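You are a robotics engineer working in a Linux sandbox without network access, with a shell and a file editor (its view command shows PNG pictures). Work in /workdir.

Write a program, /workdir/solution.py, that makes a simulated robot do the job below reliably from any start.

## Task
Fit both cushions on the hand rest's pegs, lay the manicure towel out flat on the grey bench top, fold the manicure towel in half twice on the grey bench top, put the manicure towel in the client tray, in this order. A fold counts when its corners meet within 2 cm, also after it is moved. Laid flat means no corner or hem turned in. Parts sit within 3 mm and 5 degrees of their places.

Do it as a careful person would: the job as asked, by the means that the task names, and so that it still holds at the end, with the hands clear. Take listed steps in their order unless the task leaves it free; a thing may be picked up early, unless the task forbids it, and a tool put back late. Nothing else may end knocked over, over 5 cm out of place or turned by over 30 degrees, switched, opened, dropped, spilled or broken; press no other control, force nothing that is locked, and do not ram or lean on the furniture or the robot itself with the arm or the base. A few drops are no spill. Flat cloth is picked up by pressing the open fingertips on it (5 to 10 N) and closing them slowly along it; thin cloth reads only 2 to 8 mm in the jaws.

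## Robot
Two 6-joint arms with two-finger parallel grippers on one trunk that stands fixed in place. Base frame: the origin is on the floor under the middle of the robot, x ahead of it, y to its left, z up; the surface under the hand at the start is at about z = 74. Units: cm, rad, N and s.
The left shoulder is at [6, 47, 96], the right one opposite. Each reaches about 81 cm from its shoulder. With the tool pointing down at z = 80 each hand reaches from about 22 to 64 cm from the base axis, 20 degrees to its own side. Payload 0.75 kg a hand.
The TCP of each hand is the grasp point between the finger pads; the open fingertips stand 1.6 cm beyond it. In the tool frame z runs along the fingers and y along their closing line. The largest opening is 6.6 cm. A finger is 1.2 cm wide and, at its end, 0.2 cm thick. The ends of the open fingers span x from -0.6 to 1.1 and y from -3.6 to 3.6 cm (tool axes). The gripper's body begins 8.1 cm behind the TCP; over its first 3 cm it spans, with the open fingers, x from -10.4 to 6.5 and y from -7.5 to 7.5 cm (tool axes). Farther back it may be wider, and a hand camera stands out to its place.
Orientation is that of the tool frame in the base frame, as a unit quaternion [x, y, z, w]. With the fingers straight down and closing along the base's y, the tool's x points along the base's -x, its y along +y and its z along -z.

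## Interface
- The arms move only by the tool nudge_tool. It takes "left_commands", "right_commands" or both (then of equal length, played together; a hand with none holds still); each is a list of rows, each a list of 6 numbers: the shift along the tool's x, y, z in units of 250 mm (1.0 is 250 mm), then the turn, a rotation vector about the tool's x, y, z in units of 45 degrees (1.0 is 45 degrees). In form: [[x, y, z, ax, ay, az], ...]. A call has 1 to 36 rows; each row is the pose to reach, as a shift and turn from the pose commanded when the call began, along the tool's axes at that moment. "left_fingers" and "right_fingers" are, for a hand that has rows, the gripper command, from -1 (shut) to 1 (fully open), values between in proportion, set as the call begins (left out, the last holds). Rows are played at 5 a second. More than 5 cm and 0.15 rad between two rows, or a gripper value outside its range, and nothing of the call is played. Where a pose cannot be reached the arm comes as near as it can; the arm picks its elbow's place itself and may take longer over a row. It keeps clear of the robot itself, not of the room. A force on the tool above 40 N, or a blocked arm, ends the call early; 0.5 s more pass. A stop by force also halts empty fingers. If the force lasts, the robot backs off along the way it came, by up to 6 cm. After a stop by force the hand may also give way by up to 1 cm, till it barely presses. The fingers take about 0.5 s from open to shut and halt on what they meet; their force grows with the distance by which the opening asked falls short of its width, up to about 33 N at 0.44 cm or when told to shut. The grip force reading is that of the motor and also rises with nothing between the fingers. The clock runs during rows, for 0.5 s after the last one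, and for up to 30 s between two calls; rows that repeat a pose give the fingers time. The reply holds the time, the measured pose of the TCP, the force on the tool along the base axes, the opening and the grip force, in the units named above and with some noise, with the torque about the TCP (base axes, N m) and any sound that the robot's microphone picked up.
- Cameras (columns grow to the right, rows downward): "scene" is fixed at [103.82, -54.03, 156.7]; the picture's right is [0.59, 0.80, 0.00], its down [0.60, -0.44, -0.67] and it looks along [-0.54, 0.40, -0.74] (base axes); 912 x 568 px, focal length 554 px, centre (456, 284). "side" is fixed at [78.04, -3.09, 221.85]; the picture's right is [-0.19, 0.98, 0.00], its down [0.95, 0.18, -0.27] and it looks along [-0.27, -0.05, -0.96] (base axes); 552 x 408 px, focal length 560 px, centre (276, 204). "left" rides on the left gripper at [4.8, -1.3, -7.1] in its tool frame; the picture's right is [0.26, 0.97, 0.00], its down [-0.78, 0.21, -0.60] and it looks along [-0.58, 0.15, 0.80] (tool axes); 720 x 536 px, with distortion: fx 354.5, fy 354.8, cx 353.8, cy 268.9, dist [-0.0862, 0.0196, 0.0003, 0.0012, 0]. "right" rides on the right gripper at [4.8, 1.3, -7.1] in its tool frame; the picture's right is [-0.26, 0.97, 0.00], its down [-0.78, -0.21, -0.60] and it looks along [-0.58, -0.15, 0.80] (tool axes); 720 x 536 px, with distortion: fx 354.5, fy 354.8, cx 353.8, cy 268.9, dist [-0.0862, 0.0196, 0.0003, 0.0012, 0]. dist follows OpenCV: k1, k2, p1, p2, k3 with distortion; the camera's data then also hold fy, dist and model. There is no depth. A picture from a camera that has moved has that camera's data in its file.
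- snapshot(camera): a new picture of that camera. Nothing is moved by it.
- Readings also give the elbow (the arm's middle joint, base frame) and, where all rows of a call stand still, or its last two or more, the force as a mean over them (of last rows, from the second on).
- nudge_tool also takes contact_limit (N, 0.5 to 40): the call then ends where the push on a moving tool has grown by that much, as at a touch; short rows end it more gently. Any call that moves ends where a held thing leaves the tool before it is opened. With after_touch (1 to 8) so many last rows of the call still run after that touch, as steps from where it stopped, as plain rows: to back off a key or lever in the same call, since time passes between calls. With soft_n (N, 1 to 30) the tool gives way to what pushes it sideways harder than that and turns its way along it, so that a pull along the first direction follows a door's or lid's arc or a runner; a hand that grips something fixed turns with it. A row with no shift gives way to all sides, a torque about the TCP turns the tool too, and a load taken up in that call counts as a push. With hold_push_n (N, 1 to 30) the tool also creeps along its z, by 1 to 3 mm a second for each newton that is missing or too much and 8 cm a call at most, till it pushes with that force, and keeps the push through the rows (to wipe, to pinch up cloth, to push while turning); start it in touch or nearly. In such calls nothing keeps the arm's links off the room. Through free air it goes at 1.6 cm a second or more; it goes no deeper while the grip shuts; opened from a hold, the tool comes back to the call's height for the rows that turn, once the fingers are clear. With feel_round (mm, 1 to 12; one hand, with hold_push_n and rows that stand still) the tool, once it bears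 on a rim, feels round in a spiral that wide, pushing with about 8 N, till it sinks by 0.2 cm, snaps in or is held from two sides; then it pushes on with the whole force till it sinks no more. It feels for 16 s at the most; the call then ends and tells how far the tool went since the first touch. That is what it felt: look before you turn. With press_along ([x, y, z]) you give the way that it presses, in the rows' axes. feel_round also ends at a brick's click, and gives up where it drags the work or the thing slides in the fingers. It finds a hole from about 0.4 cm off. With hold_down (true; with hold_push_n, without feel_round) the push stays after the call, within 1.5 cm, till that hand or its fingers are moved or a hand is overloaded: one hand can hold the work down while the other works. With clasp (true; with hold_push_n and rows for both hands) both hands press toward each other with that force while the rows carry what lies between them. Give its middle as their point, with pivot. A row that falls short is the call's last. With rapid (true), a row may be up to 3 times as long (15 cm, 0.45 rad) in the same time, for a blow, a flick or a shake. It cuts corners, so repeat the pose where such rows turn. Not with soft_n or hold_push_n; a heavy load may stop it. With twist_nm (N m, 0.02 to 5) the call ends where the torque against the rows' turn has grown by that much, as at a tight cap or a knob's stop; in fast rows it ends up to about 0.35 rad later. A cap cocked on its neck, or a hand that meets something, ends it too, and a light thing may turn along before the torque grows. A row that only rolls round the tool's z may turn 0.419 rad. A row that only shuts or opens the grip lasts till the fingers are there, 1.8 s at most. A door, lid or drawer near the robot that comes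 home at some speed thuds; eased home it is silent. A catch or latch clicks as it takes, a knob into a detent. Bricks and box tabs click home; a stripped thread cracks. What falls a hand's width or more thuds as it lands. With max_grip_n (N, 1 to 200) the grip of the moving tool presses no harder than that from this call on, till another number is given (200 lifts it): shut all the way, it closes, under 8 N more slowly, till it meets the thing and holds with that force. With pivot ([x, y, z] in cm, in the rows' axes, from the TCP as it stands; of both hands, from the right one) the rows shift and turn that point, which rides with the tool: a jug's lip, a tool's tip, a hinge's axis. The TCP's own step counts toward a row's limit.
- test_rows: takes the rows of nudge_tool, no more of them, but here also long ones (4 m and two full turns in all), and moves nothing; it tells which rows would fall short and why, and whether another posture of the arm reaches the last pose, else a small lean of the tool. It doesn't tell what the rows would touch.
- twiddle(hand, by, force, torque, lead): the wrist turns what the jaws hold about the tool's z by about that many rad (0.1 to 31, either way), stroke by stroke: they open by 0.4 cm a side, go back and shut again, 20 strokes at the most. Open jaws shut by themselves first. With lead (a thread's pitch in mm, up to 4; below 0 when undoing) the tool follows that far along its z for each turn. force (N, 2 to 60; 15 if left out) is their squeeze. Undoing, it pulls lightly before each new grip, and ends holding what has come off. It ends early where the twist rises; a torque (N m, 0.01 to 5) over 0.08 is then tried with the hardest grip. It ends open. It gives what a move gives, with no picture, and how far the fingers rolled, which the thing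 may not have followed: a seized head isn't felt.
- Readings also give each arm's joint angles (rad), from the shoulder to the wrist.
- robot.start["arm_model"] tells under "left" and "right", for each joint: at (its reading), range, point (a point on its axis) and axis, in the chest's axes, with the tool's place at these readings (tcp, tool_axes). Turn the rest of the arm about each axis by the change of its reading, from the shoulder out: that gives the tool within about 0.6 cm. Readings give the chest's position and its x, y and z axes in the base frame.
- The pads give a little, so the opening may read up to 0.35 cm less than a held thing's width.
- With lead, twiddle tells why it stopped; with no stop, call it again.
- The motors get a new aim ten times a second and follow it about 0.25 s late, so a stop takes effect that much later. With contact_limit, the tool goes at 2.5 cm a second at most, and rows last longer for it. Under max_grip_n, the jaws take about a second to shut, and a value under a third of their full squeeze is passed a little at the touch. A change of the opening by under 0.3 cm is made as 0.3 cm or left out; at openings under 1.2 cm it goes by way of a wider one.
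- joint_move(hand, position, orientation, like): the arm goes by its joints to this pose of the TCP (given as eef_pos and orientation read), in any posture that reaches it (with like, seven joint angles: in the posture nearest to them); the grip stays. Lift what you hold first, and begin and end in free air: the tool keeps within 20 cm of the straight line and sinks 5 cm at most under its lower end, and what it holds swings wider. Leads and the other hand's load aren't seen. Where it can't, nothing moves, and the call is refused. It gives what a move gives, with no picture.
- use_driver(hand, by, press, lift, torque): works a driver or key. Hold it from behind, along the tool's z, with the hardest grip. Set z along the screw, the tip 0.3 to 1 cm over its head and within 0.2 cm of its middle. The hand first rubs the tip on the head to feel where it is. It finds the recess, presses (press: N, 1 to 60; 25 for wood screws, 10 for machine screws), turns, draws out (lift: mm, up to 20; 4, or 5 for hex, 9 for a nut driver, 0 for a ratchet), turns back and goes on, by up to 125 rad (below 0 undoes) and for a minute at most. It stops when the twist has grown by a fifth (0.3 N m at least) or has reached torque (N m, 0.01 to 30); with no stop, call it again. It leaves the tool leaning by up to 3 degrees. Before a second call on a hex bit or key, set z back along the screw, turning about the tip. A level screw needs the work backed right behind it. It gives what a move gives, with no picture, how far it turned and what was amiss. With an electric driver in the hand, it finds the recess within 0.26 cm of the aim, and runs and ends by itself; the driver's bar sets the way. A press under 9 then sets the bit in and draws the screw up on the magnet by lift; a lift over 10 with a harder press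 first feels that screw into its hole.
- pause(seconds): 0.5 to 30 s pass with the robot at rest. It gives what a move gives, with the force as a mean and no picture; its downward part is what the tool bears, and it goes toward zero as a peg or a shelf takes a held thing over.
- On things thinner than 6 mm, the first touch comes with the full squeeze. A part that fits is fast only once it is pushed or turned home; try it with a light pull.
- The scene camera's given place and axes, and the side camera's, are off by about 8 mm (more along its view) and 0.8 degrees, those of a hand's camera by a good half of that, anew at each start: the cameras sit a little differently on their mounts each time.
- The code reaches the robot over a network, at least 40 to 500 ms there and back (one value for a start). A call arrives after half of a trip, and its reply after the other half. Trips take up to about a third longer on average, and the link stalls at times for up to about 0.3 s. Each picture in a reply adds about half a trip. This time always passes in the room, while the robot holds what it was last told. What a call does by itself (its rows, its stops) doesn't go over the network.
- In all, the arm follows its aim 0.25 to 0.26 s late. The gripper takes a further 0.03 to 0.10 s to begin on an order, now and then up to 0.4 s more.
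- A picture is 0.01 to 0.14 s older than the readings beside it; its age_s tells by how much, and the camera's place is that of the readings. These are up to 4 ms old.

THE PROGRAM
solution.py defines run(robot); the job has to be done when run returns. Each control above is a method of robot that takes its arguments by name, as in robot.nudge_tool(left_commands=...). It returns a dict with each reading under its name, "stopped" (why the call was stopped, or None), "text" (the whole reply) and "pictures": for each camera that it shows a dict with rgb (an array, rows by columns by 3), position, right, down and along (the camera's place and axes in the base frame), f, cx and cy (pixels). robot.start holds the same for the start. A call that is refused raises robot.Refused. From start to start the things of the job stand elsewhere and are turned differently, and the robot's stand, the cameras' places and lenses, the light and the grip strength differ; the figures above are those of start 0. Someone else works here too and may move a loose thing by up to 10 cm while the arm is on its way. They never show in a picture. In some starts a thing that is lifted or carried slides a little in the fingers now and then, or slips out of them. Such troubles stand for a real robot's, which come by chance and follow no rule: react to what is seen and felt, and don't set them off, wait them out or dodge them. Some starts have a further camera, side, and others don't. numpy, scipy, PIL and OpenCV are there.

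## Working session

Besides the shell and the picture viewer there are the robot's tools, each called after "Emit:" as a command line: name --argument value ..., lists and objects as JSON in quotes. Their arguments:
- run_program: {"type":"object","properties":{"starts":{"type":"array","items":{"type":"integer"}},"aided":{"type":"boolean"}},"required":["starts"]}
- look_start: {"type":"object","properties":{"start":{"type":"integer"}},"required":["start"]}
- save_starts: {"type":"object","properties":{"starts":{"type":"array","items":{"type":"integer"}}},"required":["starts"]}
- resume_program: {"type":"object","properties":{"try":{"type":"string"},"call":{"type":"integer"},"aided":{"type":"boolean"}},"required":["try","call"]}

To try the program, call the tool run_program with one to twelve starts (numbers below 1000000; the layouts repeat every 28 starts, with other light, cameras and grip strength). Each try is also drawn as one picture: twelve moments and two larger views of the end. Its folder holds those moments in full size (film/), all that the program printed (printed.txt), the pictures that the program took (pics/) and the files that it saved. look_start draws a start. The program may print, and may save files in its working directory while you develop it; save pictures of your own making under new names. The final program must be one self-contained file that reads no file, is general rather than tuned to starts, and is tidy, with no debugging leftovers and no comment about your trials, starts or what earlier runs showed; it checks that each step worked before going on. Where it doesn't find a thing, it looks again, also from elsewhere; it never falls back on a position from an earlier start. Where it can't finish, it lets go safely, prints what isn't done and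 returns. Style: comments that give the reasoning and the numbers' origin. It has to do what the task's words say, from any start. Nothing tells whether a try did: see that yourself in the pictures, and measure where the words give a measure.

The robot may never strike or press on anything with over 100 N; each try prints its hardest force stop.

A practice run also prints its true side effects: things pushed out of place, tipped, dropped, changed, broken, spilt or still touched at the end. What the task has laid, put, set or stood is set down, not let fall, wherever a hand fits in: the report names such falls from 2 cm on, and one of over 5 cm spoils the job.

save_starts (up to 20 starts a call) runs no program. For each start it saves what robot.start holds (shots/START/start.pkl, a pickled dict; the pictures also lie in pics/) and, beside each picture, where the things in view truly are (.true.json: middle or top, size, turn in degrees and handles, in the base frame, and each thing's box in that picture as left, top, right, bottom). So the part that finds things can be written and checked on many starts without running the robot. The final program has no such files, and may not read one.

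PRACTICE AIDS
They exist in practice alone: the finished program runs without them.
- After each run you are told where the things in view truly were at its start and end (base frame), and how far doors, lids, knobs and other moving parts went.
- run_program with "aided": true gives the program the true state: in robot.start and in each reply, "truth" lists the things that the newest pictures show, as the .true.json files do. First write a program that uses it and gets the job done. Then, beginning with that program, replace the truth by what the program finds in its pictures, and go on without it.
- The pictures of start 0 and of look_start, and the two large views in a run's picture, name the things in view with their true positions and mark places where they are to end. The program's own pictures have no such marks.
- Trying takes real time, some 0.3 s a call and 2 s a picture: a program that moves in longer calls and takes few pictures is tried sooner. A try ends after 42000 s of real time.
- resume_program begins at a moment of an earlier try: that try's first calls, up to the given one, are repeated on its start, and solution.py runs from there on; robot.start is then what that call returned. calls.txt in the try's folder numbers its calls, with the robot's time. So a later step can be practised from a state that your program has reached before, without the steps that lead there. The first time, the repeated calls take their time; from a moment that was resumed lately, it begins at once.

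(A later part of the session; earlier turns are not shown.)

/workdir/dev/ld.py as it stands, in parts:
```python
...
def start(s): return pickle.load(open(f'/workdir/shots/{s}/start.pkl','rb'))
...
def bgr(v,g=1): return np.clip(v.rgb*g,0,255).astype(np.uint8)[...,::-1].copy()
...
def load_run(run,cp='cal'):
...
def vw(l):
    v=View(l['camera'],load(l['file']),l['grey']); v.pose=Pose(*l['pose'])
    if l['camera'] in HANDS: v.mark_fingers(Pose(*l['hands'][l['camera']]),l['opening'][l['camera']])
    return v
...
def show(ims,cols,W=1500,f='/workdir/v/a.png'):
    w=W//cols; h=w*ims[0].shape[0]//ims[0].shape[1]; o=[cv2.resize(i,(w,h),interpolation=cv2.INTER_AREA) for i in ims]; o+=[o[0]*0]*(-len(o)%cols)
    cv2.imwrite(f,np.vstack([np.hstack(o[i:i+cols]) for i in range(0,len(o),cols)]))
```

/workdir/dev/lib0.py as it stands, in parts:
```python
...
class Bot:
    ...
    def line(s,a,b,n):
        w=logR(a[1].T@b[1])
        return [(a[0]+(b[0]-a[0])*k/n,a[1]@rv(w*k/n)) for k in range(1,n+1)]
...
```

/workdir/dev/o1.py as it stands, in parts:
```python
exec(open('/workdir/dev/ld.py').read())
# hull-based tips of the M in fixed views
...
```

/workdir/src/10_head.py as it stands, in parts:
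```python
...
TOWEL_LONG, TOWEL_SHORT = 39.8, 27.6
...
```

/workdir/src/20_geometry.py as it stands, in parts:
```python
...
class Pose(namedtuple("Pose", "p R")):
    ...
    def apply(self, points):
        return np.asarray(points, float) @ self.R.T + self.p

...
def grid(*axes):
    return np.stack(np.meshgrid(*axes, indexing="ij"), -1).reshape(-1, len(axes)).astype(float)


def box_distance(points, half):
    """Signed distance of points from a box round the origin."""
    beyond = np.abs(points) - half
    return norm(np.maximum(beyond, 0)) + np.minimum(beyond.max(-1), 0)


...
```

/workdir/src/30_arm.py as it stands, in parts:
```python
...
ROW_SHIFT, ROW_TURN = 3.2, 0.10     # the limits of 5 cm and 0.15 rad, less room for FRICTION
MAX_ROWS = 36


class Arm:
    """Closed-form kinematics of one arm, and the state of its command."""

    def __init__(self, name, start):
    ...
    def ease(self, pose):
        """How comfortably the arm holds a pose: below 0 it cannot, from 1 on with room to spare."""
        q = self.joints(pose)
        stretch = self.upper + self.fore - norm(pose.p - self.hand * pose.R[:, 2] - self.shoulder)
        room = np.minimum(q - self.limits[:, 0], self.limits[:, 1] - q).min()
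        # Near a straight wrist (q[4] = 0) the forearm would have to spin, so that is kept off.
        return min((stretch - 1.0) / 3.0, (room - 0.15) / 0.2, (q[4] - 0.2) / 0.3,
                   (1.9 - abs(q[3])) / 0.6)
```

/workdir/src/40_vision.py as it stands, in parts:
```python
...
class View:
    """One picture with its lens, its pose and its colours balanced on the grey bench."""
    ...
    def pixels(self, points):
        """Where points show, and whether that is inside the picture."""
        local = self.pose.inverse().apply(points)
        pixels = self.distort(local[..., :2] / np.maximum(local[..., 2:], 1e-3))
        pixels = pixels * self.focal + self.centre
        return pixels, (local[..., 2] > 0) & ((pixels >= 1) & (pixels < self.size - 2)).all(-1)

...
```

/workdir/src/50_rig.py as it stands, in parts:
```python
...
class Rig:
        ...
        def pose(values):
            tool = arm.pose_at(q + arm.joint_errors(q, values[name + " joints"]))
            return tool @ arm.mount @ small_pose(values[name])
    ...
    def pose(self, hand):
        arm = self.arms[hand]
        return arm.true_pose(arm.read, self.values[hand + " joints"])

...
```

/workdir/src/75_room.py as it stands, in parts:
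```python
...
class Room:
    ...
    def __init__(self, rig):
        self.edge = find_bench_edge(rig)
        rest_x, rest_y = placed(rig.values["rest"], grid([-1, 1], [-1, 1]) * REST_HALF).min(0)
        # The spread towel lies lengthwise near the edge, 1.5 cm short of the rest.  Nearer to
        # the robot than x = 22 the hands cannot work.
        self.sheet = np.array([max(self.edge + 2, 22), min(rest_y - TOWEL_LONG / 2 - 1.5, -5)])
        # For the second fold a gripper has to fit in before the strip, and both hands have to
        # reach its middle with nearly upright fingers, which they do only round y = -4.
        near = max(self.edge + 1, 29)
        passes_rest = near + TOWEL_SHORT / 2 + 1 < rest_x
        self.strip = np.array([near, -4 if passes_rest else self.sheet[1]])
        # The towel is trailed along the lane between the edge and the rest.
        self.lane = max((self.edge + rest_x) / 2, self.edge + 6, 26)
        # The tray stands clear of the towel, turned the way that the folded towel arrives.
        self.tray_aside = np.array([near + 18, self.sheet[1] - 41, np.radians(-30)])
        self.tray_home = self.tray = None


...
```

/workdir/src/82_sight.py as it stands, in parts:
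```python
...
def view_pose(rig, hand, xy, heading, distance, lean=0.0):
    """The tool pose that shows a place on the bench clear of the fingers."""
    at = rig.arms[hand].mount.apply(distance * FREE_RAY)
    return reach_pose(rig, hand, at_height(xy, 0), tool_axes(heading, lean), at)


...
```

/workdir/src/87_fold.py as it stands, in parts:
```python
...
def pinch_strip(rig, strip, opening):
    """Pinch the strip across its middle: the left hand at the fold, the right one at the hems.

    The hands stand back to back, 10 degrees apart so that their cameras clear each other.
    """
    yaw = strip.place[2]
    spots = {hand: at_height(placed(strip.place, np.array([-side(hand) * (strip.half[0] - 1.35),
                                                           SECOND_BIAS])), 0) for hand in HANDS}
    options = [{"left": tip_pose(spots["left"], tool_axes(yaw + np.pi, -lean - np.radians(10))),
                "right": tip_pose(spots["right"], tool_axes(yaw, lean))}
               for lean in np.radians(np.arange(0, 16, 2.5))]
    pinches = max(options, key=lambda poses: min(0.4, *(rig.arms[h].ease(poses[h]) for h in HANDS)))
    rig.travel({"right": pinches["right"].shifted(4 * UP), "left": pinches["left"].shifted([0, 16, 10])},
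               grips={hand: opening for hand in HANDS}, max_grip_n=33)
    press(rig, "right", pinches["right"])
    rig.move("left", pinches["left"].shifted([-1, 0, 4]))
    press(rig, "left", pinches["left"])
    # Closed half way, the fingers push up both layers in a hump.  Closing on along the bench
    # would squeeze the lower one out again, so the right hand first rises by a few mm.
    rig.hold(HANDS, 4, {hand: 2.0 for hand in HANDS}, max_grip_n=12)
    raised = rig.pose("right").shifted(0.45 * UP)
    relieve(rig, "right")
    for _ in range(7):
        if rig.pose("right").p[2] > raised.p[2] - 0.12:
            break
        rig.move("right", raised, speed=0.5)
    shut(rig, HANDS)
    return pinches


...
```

```bash
cd /workdir; python3 - <<'P'
import cv2,numpy as np
fs=['376_left','377_right','418_left','419_right']
ims=[cv2.imread(f'runs/072_start7/pics/{f}.png') for f in fs]
cv2.imwrite('v/a.png',np.vstack([np.hstack(ims[:2]),np.hstack(ims[2:])]))
P
cat src/40_vision.py | sed -n 1,120p
```

```text
# ---------------------------------------------------------------- pictures

# A colour's excess over grey as a weighted sum of red, green and blue.  It is linear, so
# its half-way point across a blurred edge is the edge itself.
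TINTS = {"cushion": (-0.6, 1.0, -0.4), "brass": (0.5, 0.5, -1.0), "towel": (0.4, -1.0, 0.6)}
DARK = 58       # fingers and deep shadows stay under this brightness; the bench is over 100
WORK_AREA = grid(np.arange(36, 70), np.arange(-60, 40), [BENCH_Z])  # mostly bare bench


def camera_pose(picture):
    axes = np.array([picture["right"], picture["down"], picture["along"]]).T
    return Pose(np.array(picture["position"], float), Rotation.from_matrix(axes).as_matrix())


class View:
    """One picture with its lens, its pose and its colours balanced on the grey bench."""

    def __init__(self, camera, picture, grey=None):
        self.camera = camera
        self.given = self.pose = camera_pose(picture)
        self.focal = np.array([picture["f"], picture.get("fy", picture["f"])])
        self.centre = np.array([picture["cx"], picture["cy"]])
        self.dist = np.array(picture.get("dist", np.zeros(5)), float)
        rgb = np.asarray(picture["rgb"], np.float32)
        self.size = np.array(rgb.shape[1::-1])
        self.grey = self.bench_colour(rgb) if grey is None else grey
        self.rgb = rgb / self.grey
        smooth = cv2.GaussianBlur(self.rgb, (0, 0), 1.0)
        self.brightness = smooth.mean(-1)
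        # Log ratios to green do not change with shade; the 6 calms the noise in the dark.
        logs = np.log(smooth + 6)
        self.red, self.blue = logs[..., 0] - logs[..., 1], logs[..., 2] - logs[..., 1]
        self.fingers = np.zeros(self.brightness.shape, np.uint8)

    def mark_fingers(self, tool, opening):
        """Note where the camera's own fingers show, with a margin."""
        for sign in (-1, 1):
            finger = np.r_[grid([-0.3, 1.0], [-0.1, 0.3], [1.7]), grid([-2.5, 2.3], [0.2, 3.0], [-4.5])]
            pixels = self.pixels(tool.apply((finger + [0, opening / 2, 0]) * [1, sign, 1]))[0]
            cv2.fillConvexPoly(self.fingers, cv2.convexHull(pixels.astype(np.int32)), 1)

    def bench_colour(self, rgb):
        pixels, seen = self.pixels(WORK_AREA)
        u, v = pixels[seen].round().astype(int).T
        colours = cv2.GaussianBlur(rgb, (0, 0), 1.5)[v, u]
        colours = colours[colours.mean(1) > DARK]
        if len(colours) < 100:
            return np.ones(3, np.float32)
        return np.median(colours / colours.mean(1, keepdims=True), 0)

    def distort(self, ideal):
        k1, k2, p1, p2, k3 = self.dist
        x, y = ideal[..., 0], ideal[..., 1]
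        r2 = np.minimum(x * x + y * y, 4)
        gain = 1 + r2 * (k1 + r2 * (k2 + r2 * k3))
        return np.stack([x * gain + 2 * p1 * x * y + p2 * (r2 + 2 * x * x),
                         y * gain + p1 * (r2 + 2 * y * y) + 2 * p2 * x * y], -1)

    def ideal(self, pixels):
        """Pixels as x/z and y/z of their rays, free of distortion."""
        seen = (np.asarray(pixels, float) - self.centre) / self.focal
        ideal = seen.copy()
        for _ in range(8):
            ideal += seen - self.distort(ideal)
        return ideal

    def pixels(self, points):
        """Where points show, and whether that is inside the picture."""
        local = self.pose.inverse().apply(points)
        pixels = self.distort(local[..., :2] / np.maximum(local[..., 2:], 1e-3))
        pixels = pixels * self.focal + self.centre
        return pixels, (local[..., 2] > 0) & ((pixels >= 1) & (pixels < self.size - 2)).all(-1)

    def rays(self, pixels):
        ideal = self.ideal(pixels)
        return np.concatenate([ideal, np.ones_like(ideal[..., :1])], -1) @ self.pose.R.T

    def on_plane(self, pixels, height):
        """x and y of what pixels show, if it lies at a height over the bench."""
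        rays = self.rays(pixels)
        drop = (BENCH_Z + height - self.pose.p[2]) / np.minimum(rays[..., 2:], -1e-3)
        return (self.pose.p + rays * drop)[..., :2]

    def mask(self, kind):
        """Pixels of one material; the bounds lie about half way from grey to its colour.

        As (red, blue) the towel is near (0.2, 0.33), a cushion (-0.29, -0.18), brass
        (0.25, -0.72) and the wooden floor (0.16, -0.26).
        """
        if kind == "towel":
            found = (self.red + self.blue > 0.22) & (self.blue > 0.1)
            found &= (self.fingers == 0) | (self.brightness > DARK)     # the fingers mirror it
        elif kind == "cushion":
            found = (self.red < -0.08) & (self.blue < -0.03) & (self.red + self.blue < -0.16)
            found &= self.red < 0.6 * self.blue
        else:
            found = self.blue + 0.6 * self.red < -0.27
        return cv2.morphologyEx(found.astype(np.uint8), cv2.MORPH_OPEN, np.ones((3, 3), np.uint8))

    def contours(self, kind):
        found = cv2.findContours(self.mask(kind), cv2.RETR_EXTERNAL, cv2.CHAIN_APPROX_NONE)[0]
        return [c[:, 0].astype(float) for c in found if len(c) >= 30]

    def outline(self, kind, contour):
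        """A contour moved onto the colour edge, and which of its points are true edges.

        Points next to a finger, a deep shadow or the picture's border are not.
        """
        tint = cv2.GaussianBlur(self.rgb @ np.float32(TINTS[kind]), (0, 0), 0.7)
        points, outward = snap_to_edge(contour, tint)
        true = sample(self.brightness, points + 5 * outward) > DARK
        return points, true & ((contour > 4) & (contour < self.size - 5)).all(1)

    def edge_points(self, kind, contours, hiding=None):
        """Up to about 200 true edge points of some contours, in ideal coordinates.

        Points next to a material that may be hiding this one are left out.
        """
        outlines = [self.outline(kind, contour) for contour in contours]
        points = np.concatenate([np.zeros((0, 2))] + [p[true] for p, true in outlines])
```

View /workdir/v/a.png

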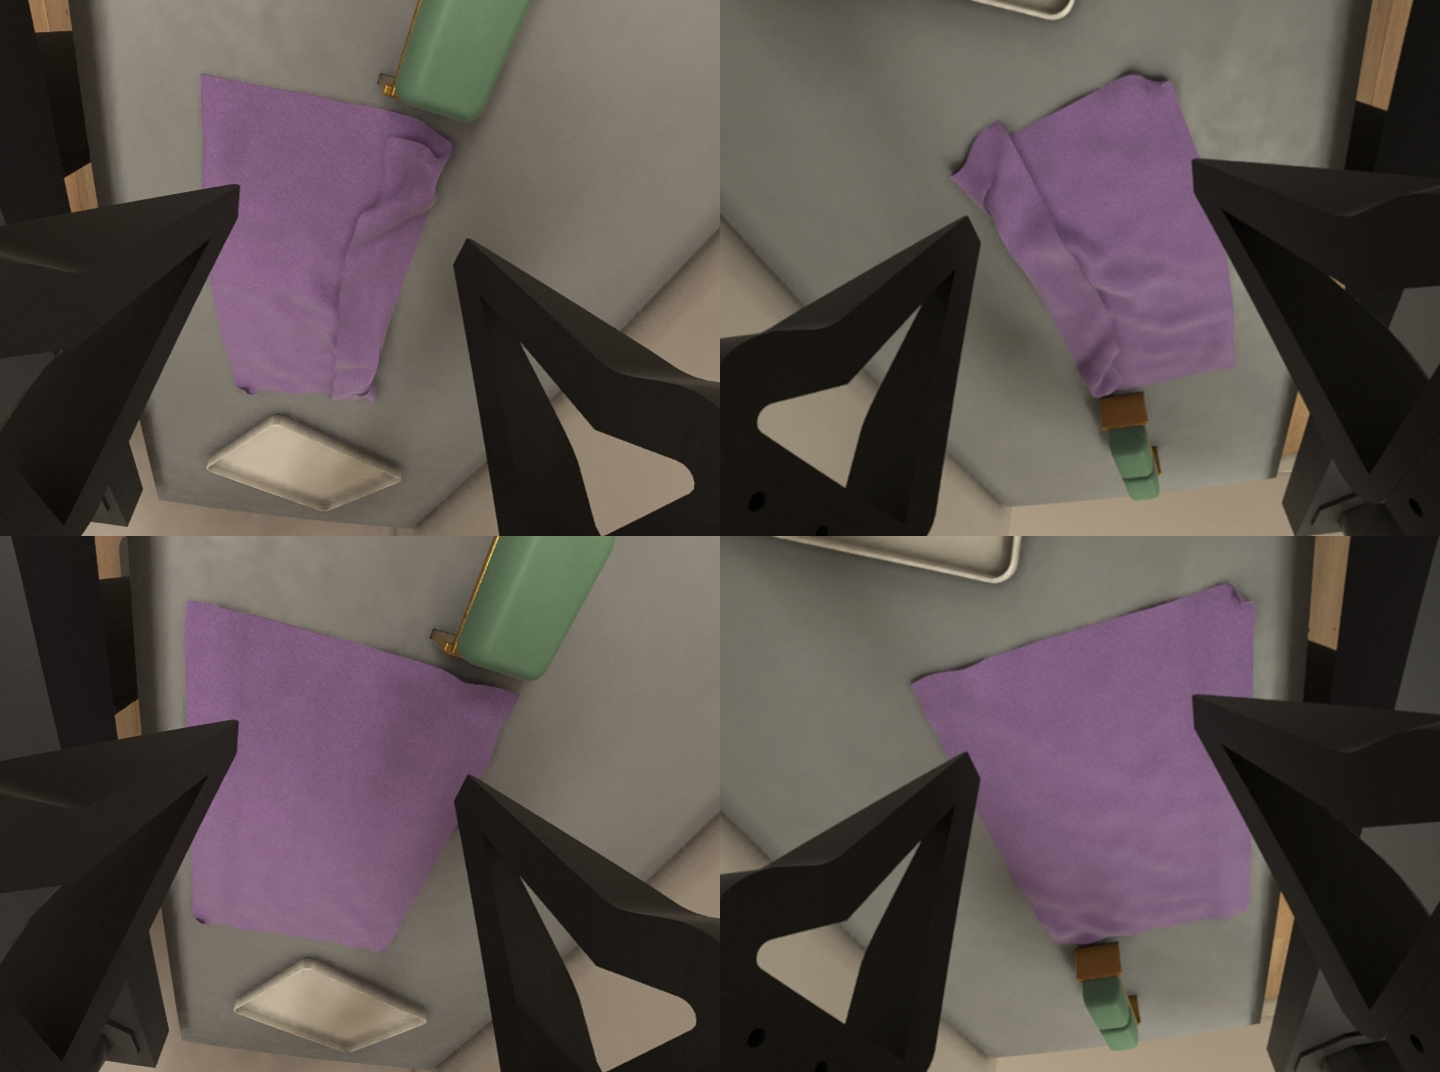

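```bash
cd /workdir; python3 dev/o1.py; for r in 072_start0 072_start4 072_start7; do echo == $r; cut -c1-190 runs/$r/log.txt | sed -n '/checkpoint cush/,/^Traceback/p' | grep -v "^  press\|^  shut\|^tray\|route\|spotted\|wall\|slid" | head -48; done
```

```text
071_start4 scene [(np.int64(66), [18.9, -7.0], -22), (np.int64(42), [15.8, 8.9], 31)] truth [[19.7, -7.3], [16.7, 8.2]]
071_start4 side [(np.int64(63), [18.9, -7.4], -21), (np.int64(42), [15.6, 8.6], 31)] truth [[19.7, -7.3], [16.6, 8.2]]
071_start10 scene [(np.int64(54), [19.8, -6.8], -19), (np.int64(48), [17.4, 9.9], 31)] truth [[19.7, -6.5], [17.5, 10.0]]
071_start10 side [(np.int64(57), [19.6, -6.8], -20), (np.int64(48), [17.2, 10.0], 31)] truth [[19.7, -6.5], [17.5, 10.0]]
072_start0 scene [(np.int64(48), [16.9, -0.6], -13), (np.int64(48), [13.0, 14.6], 52)] truth [[17.0, -0.5], [12.7, 12.7]]
072_start0 side [(np.int64(51), [16.8, -0.7], -14), (np.int64(48), [12.9, 14.5], 52)] truth [[17.0, -0.5], [12.7, 12.7]]
072_start4 scene [(np.int64(84), [19.3, -6.1], -13)] truth [[14.0, 5.1], [20.0, -6.6]]
072_start4 side [(np.int64(84), [19.2, -6.5], -13)] truth [[14.0, 5.1], [20.0, -6.6]]
072_start7 scene [(np.int64(45), [12.7, 11.8], 42), (np.int64(33), [14.9, -14.0], -24), (np.int64(21), [11.1, -18.7], -50)] truth [[7.5, 10.2], [11.1, -14.8]]
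072_start7 side [(np.int64(45), [11.7, 12.9], 54), (np.int64(36), [15.0, -13.7], -22), (np.int64(33), [11.2, -18.2], -60)] truth [[7.5, 10.2], [11.1, -14.8]]
== 072_start0
== checkpoint cush call 90
heap left [45. -3.]
hang n107 t155 w435 jaws 0.29 6.59 | (45.9 -11.4 44.5) (45.5 -12.1 27.2) (46.9 -16.4 23.7) (52.9 -14.1 41.5) open 0.12 top 53.2 D 8.08 5.72 17.32 18.92 21.42 16.22
trailed n110 t162 w495 jaws 0.29 6.59 | (42.0 40.7 0.1) (43.5 21.7 0.1) (45.0 8.1 0.3) (49.5 30.3 0.1) open 0.41 top 6.0
trail 0 [45.12  8.42] 30.7
 tip left [45.28  8.71] -87
hang n145 t222 w846 jaws 0.29 6.56 | (42.9 -8.6 4.0) (44.9 -16.8 26.5) (43.1 -11.2 51.1) (41.7 -16.4 14.6) open 0.11 top 51.1
trailed n148 t229 w903 jaws 0.29 6.56 | (43.7 1.1 0.7) (41.0 19.0 1.2) (47.5 38.4 3.3) (46.1 14.4 0.1) open 0.31 top 3.6
trail 1 [41.89  0.86] 38.3
 tip left [41.25  1.16] -123
hang n166 t266 w1077 jaws 0.35 6.56 | (43.0 -10.4 49.8) (47.7 -13.6 19.6) (41.0 -14.6 8.1) (45.1 -5.9 28.8) open 0.09 top 51.0
trailed n169 t273 w1132 jaws 0.32 6.56 | (45.6 38.1 3.8) (41.3 15.0 3.4) (32.8 5.2 0.9) (44.7 27.1 0.1) open 0.31 top 4.3
trail 2 [33.64  5.5 ] 35.2
 tip right [33.82  5.18] -127
== checkpoint diag call 181
  stretch 31.4 -> 32.0 [9.2 7.4 6.9] [0.32, 0.29]
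  up n186 t308 w1340 jaws 0.32 0.29 | (42.7 9.8 38.6) (44.4 -8.4 18.1) (40.7 -22.7 38.9) (43.6 6.5 19.3) open 0.18 top 39.4
  lay start n191 t318 w1399 jaws 0.32 0.29 | (60.0 10.0 25.0) (63.6 -9.1 4.6) (58.1 -23.0 24.6) (62.2 5.6 5.9) open 0.19 top 25.4
  laid n194 t323 w1425 jaws 0.38 0.29 | (35.8 9.5 4.0) (52.5 -6.4 0.1) (33.0 -22.6 3.4) (47.8 7.5 0.1) open 0.42 top 4.0
  flap scene left [14.47  2.16]
  flap scene right [16.15 -2.04]
  flap side left [14.44  2.11]
  flap side right [16.31 -2.11]
  stretch 30.4 -> 31.0 [11.3  8.2  8.4] [0.32, 0.29]
  up n201 t333 w1497 jaws 0.32 0.29 | (42.1 3.9 38.4) (46.2 -10.8 15.9) (40.4 -16.5 39.3) (43.4 3.8 19.3) open 0.16 top 39.9
  lay start n206 t343 w1571 jaws 0.32 0.29 | (59.8 9.6 24.9) (63.9 -9.2 4.0) (58.3 -22.6 24.5) (61.1 4.5 6.2) open 0.2 top 25.4
  laid n209 t348 w1602 jaws 0.38 0.29 | (35.9 9.3 4.0) (52.5 -5.9 0.1) (33.1 -22.1 3.4) (48.2 7.3 0.1) open 0.42 top 4.0
  flap scene left [15.02  2.02]
  flap scene right [15.65 -2.15]
  flap side left [14.82  2.19]
  flap side right [15.75 -2.19]
== checkpoint M call 211
  hem left 0.075 0.980
  hem right 0.016 0.231
upper left
 tip left [50.45  2.66] -49
adjacent n227 t376 w1787 jaws 0.26 0.29 | (29.3 18.7 -9.3) (49.7 3.6 1.4) (31.5 -14.1 3.4) (44.7 16.3 0.1) open 0.4 top 3.9
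  stretch 21.9 -> 22.3 [11.5 11.5  8.4] [0.19, 0.29]
  up n232 t385 w1851 jaws 0.19 0.29 | (36.4 3.9 3.2) (43.9 4.1 37.8) (39.2 -17.9 39.2) (40.5 -6.5 7.5) open 0.13 top 39.7
  lay start n237 t394 w1915 jaws 0.19 0.29 | (25.1 4.9 -6.1) (34.0 4.0 26.8) (29.3 -17.5 29.2) (30.0 -6.2 -2.5) open 0.13 top 29.6
  laid n240 t398 w1948 jaws 0.19 0.29 | (30.6 2.3 -10.5) (58.5 3.9 6.4) (54.0 -18.1 6.8) (32.3 -8.3 -4.6) open 0.54 top 7.3
  patch [47.61  3.12] -5.9 [26.45 39.15] 805 [-13.03 -11.41  -0.24   1.59   2.98] flaw 12.80
sheet False n247 t406 w1970 jaws 6.56 6.59 | (31.0 3.7 -10.9) (60.6 4.5 0.1) (58.5 -21.0 0.1) (32.6 -7.5 -6.2) open 0.6 top 2.1
  patch [53.97 -8.54] 23.3 [27.6 39.8] 218 [-2.83 -2.48 -0.33  1.29  1.53] flaw 2.51
== checkpoint rough0 call 247
 tip left [31.62  4.79] 150
OVER the towel's tip is not where it should be
over n262 t432 w2112 jaws 0.22 6.59 | (29.2 5.3 -8.8) (59.0 5.5 0.1) (58.6 -20.9 0.4) (32.3 -6.2 -6.2) open 0.58 top 2.2
== 072_start4
== checkpoint cush call 101
heap right [ 36. -17.]
fetched n123 t189 w514 jaws 6.60 6.57 | (39.4 13.3 0.1) (33.9 3.6 1.0) (45.3 -6.9 0.1) (46.9 8.5 0.1) open 0.21 top 6.7
heap left [40.  9.]
hang n140 t223 w728 jaws 0.63 6.57 | (41.8 -11.4 41.9) (37.8 -15.8 42.5) (42.2 -20.7 35.4) (44.5 -10.9 39.3) open 0.11 top 53.7 D 3.78 9.68 5.98 10.80 11.35 8.90
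trailed n143 t230 w787 jaws 0.63 6.57 | (33.6 43.0 0.1) (35.3 30.8 0.1) (45.8 19.0 0.1) (43.1 36.1 0.1) open 0.22 top 6.1
trail 0 [45.26 19.26] 20.9
 tip left [45.48 19.73] -53
hang n177 t298 w1173 jaws 0.24 6.60 | (39.9 -10.1 3.7) (44.1 -19.9 26.4) (38.6 -11.7 51.6) (32.7 -12.5 14.4) open 0.09 top 51.6
trailed n180 t305 w1213 jaws 0.24 6.60 | (34.3 -1.6 0.1) (39.4 18.5 0.1) (42.5 38.8 3.2) (41.7 13.2 0.3) open 0.33 top 3.3 D 16.55 20.77 20.74 25.78 41.34 5.78
trail 1 [34.01 -1.47] 41.2
 tip right [33.81 -1.17] -81
== checkpoint diag call 191
  stretch 37.8 -> 38.5 [8.2 4.  1.7] [0.24, 0.21]
  up n196 t340 w1415 jaws 0.24 0.21 | (35.7 -35.5 38.6) (36.0 -11.3 19.3) (39.1 1.8 38.3) (35.5 -23.2 15.0) open 0.17 top 38.8
  lay start n201 t350 w1479 jaws 0.24 0.21 | (53.9 -35.6 24.8) (54.4 -11.1 5.4) (56.6 2.2 25.8) (53.5 -23.0 1.2) open 0.17 top 25.8
  laid n204 t355 w1509 jaws 0.24 0.21 | (28.0 -35.6 3.4) (41.8 -10.7 0.2) (31.6 1.7 3.1) (49.0 -21.7 0.1) open 0.44 top 3.6
  flap scene left [13.76  2.14]
  flap scene right [19.13 -5.61]
  flap side left [13.53  2.01]
  flap side right [19.03 -6.09]
  stretch 37.6 -> 38.2 [-0.6  0.8 -0.4] [0.24, 0.21]
  up n211 t366 w1588 jaws 0.24 0.21 | (35.6 -29.3 38.8) (40.0 -9.7 14.8) (38.7 -3.6 39.1) (39.7 -24.4 12.1) open 0.15 top 39.1
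  lay start n216 t376 w1649 jaws 0.24 0.21 | (53.9 -35.3 25.4) (54.8 -10.9 5.0) (56.2 2.0 25.8) (55.1 -23.5 0.7) open 0.17 top 25.8
  laid n219 t381 w1679 jaws 0.24 0.21 | (27.8 -35.3 3.4) (43.1 -10.3 0.4) (31.6 1.3 3.2) (49.1 -22.0 0.1) open 0.46 top 3.6
  flap scene left [14.2   2.02]
  flap scene right [19.42 -5.86]
  flap side left [14.01  2.02]
  flap side right [19.29 -6.44]
== checkpoint M call 221
upper right
 tip right [ 48.43 -21.85] -13
adjacent n238 t413 w1904 jaws 0.24 0.27 | (32.6 -36.4 2.7) (42.9 -10.4 0.4) (31.4 1.3 3.7) (48.0 -21.4 2.1) open 0.45 top 3.7
  stretch 28.5 -> 28.8 [8.7 7.3 4.2] [0.24, 0.27]
  up n243 t423 w1975 jaws 0.24 0.27 | (37.7 -35.8 14.4) (37.7 0.8 13.0) (37.3 -2.5 39.1) (37.4 -27.7 38.1) open 0.13 top 39.1
  lay start n248 t432 w2044 jaws 0.24 0.27 | (27.7 -34.7 4.5) (26.6 2.6 4.6) (27.9 -3.2 28.9) (27.6 -27.3 28.5) open 0.13 top 28.9
  laid n251 t437 w2077 jaws 0.24 0.27 | (34.7 -35.4 0.3) (31.5 3.1 0.1) (51.8 -2.6 7.5) (52.6 -27.4 7.0) open 0.65 top 7.5
  patch [ 38.16 -15.97] -5.0 [26.49 36.95] 983 [-5.68 -4.42 -0.14  3.    4.42] flaw 5.32
sheet False n258 t445 w2102 jaws 6.54 6.57 | (34.6 -35.5 0.3) (31.5 3.1 0.1) (55.9 -4.4 0.3) (54.4 -27.5 0.7) open 0.68 top 3.4
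  patch [ 45.51 -16.12] 3.3 [27.6  39.79] 348 [-3.23 -2.62 -0.24  0.8   1.17] flaw 2.94
== checkpoint rough0 call 258
 tip left [31.37  3.48] 127
 tip right [ 29.91 -34.05] -130
  stretch 31.5 -> 32.0 [4.9 3.2 4.9] [0.24, 0.27]
  up n287 t502 w2534 jaws 0.24 0.27 | (33.1 -33.5 37.9) (33.2 1.5 36.5) (37.8 3.2 15.8) (37.5 -32.0 14.7) open 0.18 top 38.2
  lay start n292 t512 w2612 jaws 0.24 0.27 | (23.3 -33.2 28.3) (23.4 1.7 27.5) (27.0 3.0 5.1) (28.2 -32.2 4.9) open 0.19 top 28.4
  laid n295 t516 w2651 jaws 0.24 0.27 | (48.1 -33.4 6.5) (48.1 1.6 5.4) (35.5 4.0 0.2) (39.3 -33.4 1.9) open 0.59 top 6.8
  patch [ 42.76 -14.76] -0.5 [25.9  35.77] 998 [-4.76 -4.25 -0.54  0.62  1.27] flaw 4.69
== 072_start7
== checkpoint cush call 122
heap right [ 37. -23.]
fetched n145 t194 w556 jaws 6.59 6.59 | (30.1 4.9 0.1) (24.9 -5.1 0.1) (37.4 -3.2 0.2) (35.4 2.9 0.1) open 0.19 top 5.3 D 5.66 12.64 11.27 6.42 10.90 13.20
heap left [35.  8.]
hang n162 t225 w757 jaws 0.44 6.59 | (31.9 -13.7 34.9) (24.3 -15.7 31.5) (37.1 -14.9 42.5) (35.4 -14.8 48.7) open 0.12 top 53.0
trailed n165 t232 w808 jaws 0.44 6.59 | (24.7 33.0 0.1) (23.0 22.3 1.3) (42.0 31.3 0.1) (35.7 35.6 1.0) open 0.21 top 5.0
trail 0 [23.57 23.83] 17.3
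 tip left [22.74 21.56] -133
hang n197 t293 w1158 jaws 0.48 6.55 | (35.3 -9.1 14.2) (30.4 -10.3 51.7) (33.1 -12.3 26.0) (26.7 -12.9 4.8) open 0.15 top 51.7
trailed n200 t300 w1198 jaws 0.22 6.55 | (35.1 6.2 0.1) (32.2 39.1 5.2) (37.0 25.9 0.1) (24.4 6.1 0.1) open 0.42 top 5.2
trail 1 [22.75  4.39] 35.7
 tip left [21.97  3.84] -170
hang n220 t337 w1359 jaws 0.26 6.55 | (34.6 -15.9 45.5) (28.1 -10.7 10.9) (35.8 -12.4 14.4) (28.1 -14.7 49.3) open 0.07 top 51.3
trailed n223 t344 w1409 jaws 0.26 6.55 | (39.0 37.4 6.5) (33.1 4.9 0.1) (31.9 2.8 1.1) (29.4 36.2 1.6) open 0.39 top 6.5 D 10.84 2.62 33.65 33.50 35.73 31.55
trail 2 [33.26  3.31] 36.0
 tip right [33.14  2.73] -94
== checkpoint diag call 236
  stretch 33.3 -> 33.9 [10.7  9.6  6.1] [0.26, 0.3]
  up n241 t378 w1673 jaws 0.26 0.30 | (36.5 2.4 34.2) (28.2 -20.8 20.9) (30.8 -23.7 38.3) (31.0 8.5 34.1) open 0.23 top 40.5
  lay start n246 t388 w1723 jaws 0.26 0.30 | (51.0 3.5 20.8) (47.2 -20.5 7.3) (49.0 -23.4 24.9) (47.9 8.4 22.0) open 0.23 top 27.1 D 5.92 17.93 27.80 31.95 27.28 32.43
  laid n249 t393 w1753 jaws 0.26 0.30 | (32.4 4.7 0.2) (37.7 -21.9 0.1) (23.3 -23.5 3.4) (22.4 6.6 1.5) open 0.5 top 5.7
  flap scene left [14.88  2.21]
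  flap scene right [15.6  -9.76]
  flap side left [14.6   2.17]
  flap side right [15.4  -9.87]
  stretch 32.5 -> 32.9 [4.3 4.7 6.1] [0.26, 0.3]
  up n256 t403 w1822 jaws 0.26 0.30 | (30.5 0.5 32.3) (30.4 -16.8 21.6) (30.5 -17.3 38.7) (30.5 -0.3 36.0) open 0.17 top 41.0 D 3.79 17.11 20.34 17.21 18.92 21.90
  lay start n261 t413 w1891 jaws 0.26 0.30 | (49.2 3.2 21.3) (47.5 -20.2 7.8) (49.1 -22.8 24.7) (47.5 7.5 22.0) open 0.22 top 26.9 D 4.68 17.17 27.07 30.46 26.22 31.13
  laid n264 t418 w1938 jaws 0.26 0.30 | (32.7 4.3 0.2) (36.2 -20.7 1.2) (23.0 -22.9 3.3) (22.2 6.7 1.2) open 0.47 top 5.6
  flap scene left [15.2   2.09]
  flap scene right [15.74 -5.26]
  flap side left [14.9   2.11]
  flap side right [15.58 -5.53]
== checkpoint M call 266
upper right
 tip right [ 41.   -18.34] -88
adjacent n282 t446 w2143 jaws 0.26 0.18 | (32.7 4.4 0.2) (39.9 -21.1 0.1) (21.0 -22.3 0.6) (22.1 6.7 1.1) open 0.52 top 3.4
  stretch 29.0 -> 29.4 [ 9.5 10.3  7.7] [0.26, 0.15]
  up n287 t455 w2206 jaws 0.26 0.15 | (35.0 0.0 33.5) (32.1 -22.7 31.2) (26.2 -15.7 9.3) (28.9 5.6 36.2) open 0.25 top 37.3
  lay start n292 t463 w2273 jaws 0.26 0.15 | (24.5 0.3 23.7) (22.1 -22.5 22.0) (17.3 -15.9 -0.4) (19.2 5.0 27.0) open 0.24 top 28.0
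  laid n295 t467 w2307 jaws 0.26 0.15 | (49.2 0.9 1.5) (44.2 -22.8 1.3) (21.0 -15.9 0.1) (44.1 6.1 5.8) open 0.63 top 6.4
  patch [42.61 -6.71] -23.2 [25.22 38.48] 943 [-8.02 -6.71 -0.18  0.39  2.73] flaw 7.93
sheet False n302 t474 w2329 jaws 6.59 6.59 | (59.4 7.4 0.7) (44.2 -24.9 0.9) (21.0 -16.0 0.1) (44.7 9.2 2.9) open 0.77 top 3.3
  patch [45.89 -8.12] -31.5 [27.6 39.8] 262 [-1.22 -0.84  0.02  1.77  2.47] flaw 2.19
== checkpoint rough0 call 302
 tip left [46.74 11.7 ] 115
 tip right [ 21.95 -16.12] -169
  stretch 32.5 -> 32.9 [4.8 4.9 6.4] [0.93, 0.3]
```

```bash
cd /workdir; cp -r src old/src_076; python3 - <<'P'
import re
def sub(f,a,b):
    s=open(f).read(); assert s.count(a)==1,(f,a,s.count(a)); open(f,'w').write(s.replace(a,b))
sub('src/30_arm.py','''MAX_ROWS = 36
''','''MAX_ROWS = 36
# The robot keeps these outermost points of a gripper's body in front of its own stand, whose
# face is at x = 18.3 up to z = 86 (found with test_rows).
BODY = np.array([[-11.9, 0, -8.1], [6.5, 0, -8.1], [0, 7.5, -8.1], [0, -7.5, -8.1]])
STAND_X, STAND_Z = 18.3, 86.0
''')
sub('src/30_arm.py','''        # Near a straight wrist''','''        body = pose.apply(BODY)
        in_front = (body[:, 0] - STAND_X + np.maximum(body[:, 2] - STAND_Z, 0)).min()
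        # Near a straight wrist''')
sub('src/30_arm.py','''(1.9 - abs(q[3])) / 0.6)''','''(1.9 - abs(q[3])) / 0.6, in_front / 1.5)''')
s=open('src/75_room.py').read()
a=s.index("        # The spread towel lies lengthwise"); b=s.index("        # The towel is trailed along")
s=s[:a]+'''        # The spread towel lies lengthwise near the edge, 1.5 cm short of the rest.  Nearer to
        # the robot than x = 24 the hands cannot work.
        self.sheet = np.array([max(self.edge + 2, 24), min(rest_y - TOWEL_LONG / 2 - 1.5, -4)])
        # For the second fold a gripper has to fit in before the strip, and both hands have to
        # reach its middle with nearly upright fingers, which they do only round y = -4.  Where
        # the rest stands too far to the right for that, the strip is drawn past in front of it.
        self.strip = np.array([max(self.edge + 1, 32.2), self.sheet[1]])
        if self.sheet[1] < -6.7:
            self.strip = np.array([min(self.strip[0], rest_x - TOWEL_SHORT / 2 - 1.3), -4])
'''+s[b:]
s=s.replace("np.array([near + 18, self.sheet[1] - 41","np.array([self.strip[0] + 17, self.sheet[1] - 41")
open('src/75_room.py','w').write(s)
sub('src/87_fold.py','np.radians(np.arange(0, 16, 2.5))]','np.radians(sorted(np.arange(-15, 16, 2.5), key=lambda a: abs(a + 5)))]')
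P
cat > dev/o3.py <<'P'
exec(open('/workdir/dev/ld.py').read())
rig,L=load_run('/workdir/runs/072_start7','flat'); l=[l for l in L if l['camera']=='left'][-1]; v=vw(l)
for x0,yb in [(34,-10),(29,-10),(29,-20),(24,-15),(24,-10),(19,-10)]:
    ry=yb+25.5; sy=min(ry-21.4,-4); sx=max(x0+2,24)+13.8; ye=sy+19.9
    for inside,hd,dist,lean in [(2,-90,30,0),(2,-90,30,-.2),(3,-90,28,-.15),(2,-105,28,-.1),(4,-105,28,0),(5,-105,28,0)]:
        p=view_pose(rig,'left',(sx,ye-inside),np.radians(hd),dist,lean); c=p@rig.arms['left'].mount; v.pose=c
        far=np.array([sx+13.8,ye,74.2]); near=np.array([sx-13.8,ye,74.2]); ray=far+(c.p-far)*np.linspace(0,.3,30)[:,None]
        gap=box_distance(ray-[x0+25,ry+9,74],[2.6,8.8,8.6]).min()
        print(x0,yb,(inside,hd,dist,lean),'cam',c.p-[sx,ye,74],'gap %.1f'%gap,v.pixels(np.array([near,far]))[0].round().ravel(),'ease %.1f'%rig.arms['left'].ease(p))
P
python3 dev/o3.py
python3 - <<'P'
exec(open('/workdir/dev/ld.py').read())
ims=[]
for s in (4,14):
    st=start(s); p=st['pictures'].get('side') or st['pictures']['scene']
    for c in ('scene','side'):
        if c not in st['pictures']: continue
        v=View(c,st['pictures'][c]); xs,ys=np.arange(0,110,.25),np.arange(100,-100,-.25)
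        px,seen=v.pixels(grid(xs[::-1],ys,[74])); im=cv2.remap(bgr(v),px.reshape(len(xs),len(ys),2).astype(np.float32),None,cv2.INTER_LINEAR)
        for y in range(-80,81,20): cv2.putText(im,str(y),(int((100-y)*4)-10,430),0,.5,(0,255,255),1); cv2.line(im,(int((100-y)*4),400),(int((100-y)*4),415),(0,255,255))
        ims.append(im)
show(ims,2)
P
```

```text
34 -10 (2, -90, 30, 0) cam [-3.09  5.85 28.79] gap 0.0 [173.  50. 519. 143.] ease 1.3
34 -10 (2, -90, 30, -0.2) cam [-5.55  1.89 29.23] gap 1.2 [169.  47. 511. 141.] ease 1.0
34 -10 (3, -90, 28, -0.15) cam [-5.12  2.06 27.06] gap 1.1 [154.  25. 528. 129.] ease 1.2
34 -10 (2, -105, 28, -0.1) cam [-1.89  2.94 27.5 ] gap 0.8 [158. 100. 539.  95.] ease 0.7
34 -10 (4, -105, 28, 0) cam [-1.14  3.6  26.92] gap 0.6 [151.  70. 551.  66.] ease 0.9
34 -10 (5, -105, 28, 0) cam [-1.12  2.62 26.92] gap 0.9 [146.  54. 555.  50.] ease 0.7
29 -10 (2, -90, 30, 0) cam [-1.91  4.91 29.13] gap 0.3 [176.  49. 522. 145.] ease 1.8
29 -10 (2, -90, 30, -0.2) cam [-3.07  0.03 29.77] gap 1.7 [175.  48. 517. 143.] ease 0.7
29 -10 (3, -90, 28, -0.15) cam [-2.85  0.3  27.66] gap 1.6 [161.  26. 534. 132.] ease 1.0
29 -10 (2, -105, 28, -0.1) cam [-0.76  2.04 27.7 ] gap 1.1 [162.  99. 542.  95.] ease 1.2
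29 -10 (4, -105, 28, 0) cam [-0.05  2.69 27.19] gap 0.9 [155.  69. 554.  66.] ease 1.4
29 -10 (5, -105, 28, 0) cam [-0.05  1.69 27.19] gap 1.2 [151.  53. 558.  50.] ease 1.2
29 -20 (2, -90, 30, 0) cam [-3.87  7.19 28.29] gap -0.3 [170.  51. 518. 142.] ease 1.0
29 -20 (2, -90, 30, -0.2) cam [-6.92  4.8  28.39] gap 0.3 [166.  49. 509. 139.] ease 1.0
29 -20 (3, -90, 28, -0.15) cam [-5.47  3.69 26.63] gap 0.6 [152.  26. 528. 129.] ease 0.6
29 -20 (2, -105, 28, -0.1) cam [-3.56  5.28 26.8 ] gap 0.1 [153. 103. 534.  93.] ease 0.9
29 -20 (4, -105, 28, 0) cam [-2.72  5.92 26.04] gap -0.1 [144.  75. 547.  64.] ease 1.2
29 -20 (5, -105, 28, 0) cam [-2.69  4.95 26.04] gap 0.2 [139.  58. 552.  49.] ease 0.9
24 -15 (2, -90, 30, 0) cam [-1.91  4.91 29.13] gap 0.3 [176.  49. 522. 145.] ease 1.8
24 -15 (2, -90, 30, -0.2) cam [-3.92  1.36 29.55] gap 1.3 [173.  48. 515. 142.] ease 1.1
24 -15 (3, -90, 28, -0.15) cam [-2.71  0.43 27.66] gap 1.6 [162.  26. 535. 132.] ease 0.8
24 -15 (2, -105, 28, -0.1) cam [-0.76  2.04 27.7 ] gap 1.1 [162.  99. 542.  95.] ease 1.1
24 -15 (4, -105, 28, 0) cam [-0.05  2.69 27.19] gap 0.9 [155.  69. 554.  66.] ease 1.3
24 -15 (5, -105, 28, 0) cam [-0.05  1.69 27.19] gap 1.2 [151.  53. 558.  50.] ease 1.1
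24 -10 (2, -90, 30, 0) cam [-1.91  4.91 29.13] gap 0.3 [176.  49. 522. 145.] ease 2.9
24 -10 (2, -90, 30, -0.2) cam [-1.91 -1.02 29.92] gap 1.8 [178.  48. 520. 143.] ease 1.0
24 -10 (3, -90, 28, -0.15) cam [-1.78 -0.69 27.85] gap 1.8 [165.  27. 537. 132.] ease 1.4
24 -10 (2, -105, 28, -0.1) cam [-0.76  2.04 27.7 ] gap 1.1 [162.  99. 542.  95.] ease 2.3
24 -10 (4, -105, 28, 0) cam [-0.05  2.69 27.19] gap 0.9 [155.  69. 554.  66.] ease 2.5
24 -10 (5, -105, 28, 0) cam [-0.05  1.69 27.19] gap 1.2 [151.  53. 558.  50.] ease 2.3
19 -10 (2, -90, 30, 0) cam [-1.91  4.91 29.13] gap 0.5 [176.  49. 522. 145.] ease 3.2
19 -10 (2, -90, 30, -0.2) cam [-1.91 -1.02 29.92] gap 2.1 [178.  48. 520. 143.] ease 1.4
19 -10 (3, -90, 28, -0.15) cam [-1.78 -0.69 27.85] gap 1.9 [165.  27. 537. 132.] ease 1.8
19 -10 (2, -105, 28, -0.1) cam [-0.76  2.04 27.7 ] gap 1.3 [162.  99. 542.  95.] ease 2.7
19 -10 (4, -105, 28, 0) cam [-0.05  2.69 27.19] gap 1.2 [155.  69. 554.  66.] ease 2.9
19 -10 (5, -105, 28, 0) cam [-0.05  1.69 27.19] gap 1.5 [151.  53. 558.  50.] ease 2.7
```

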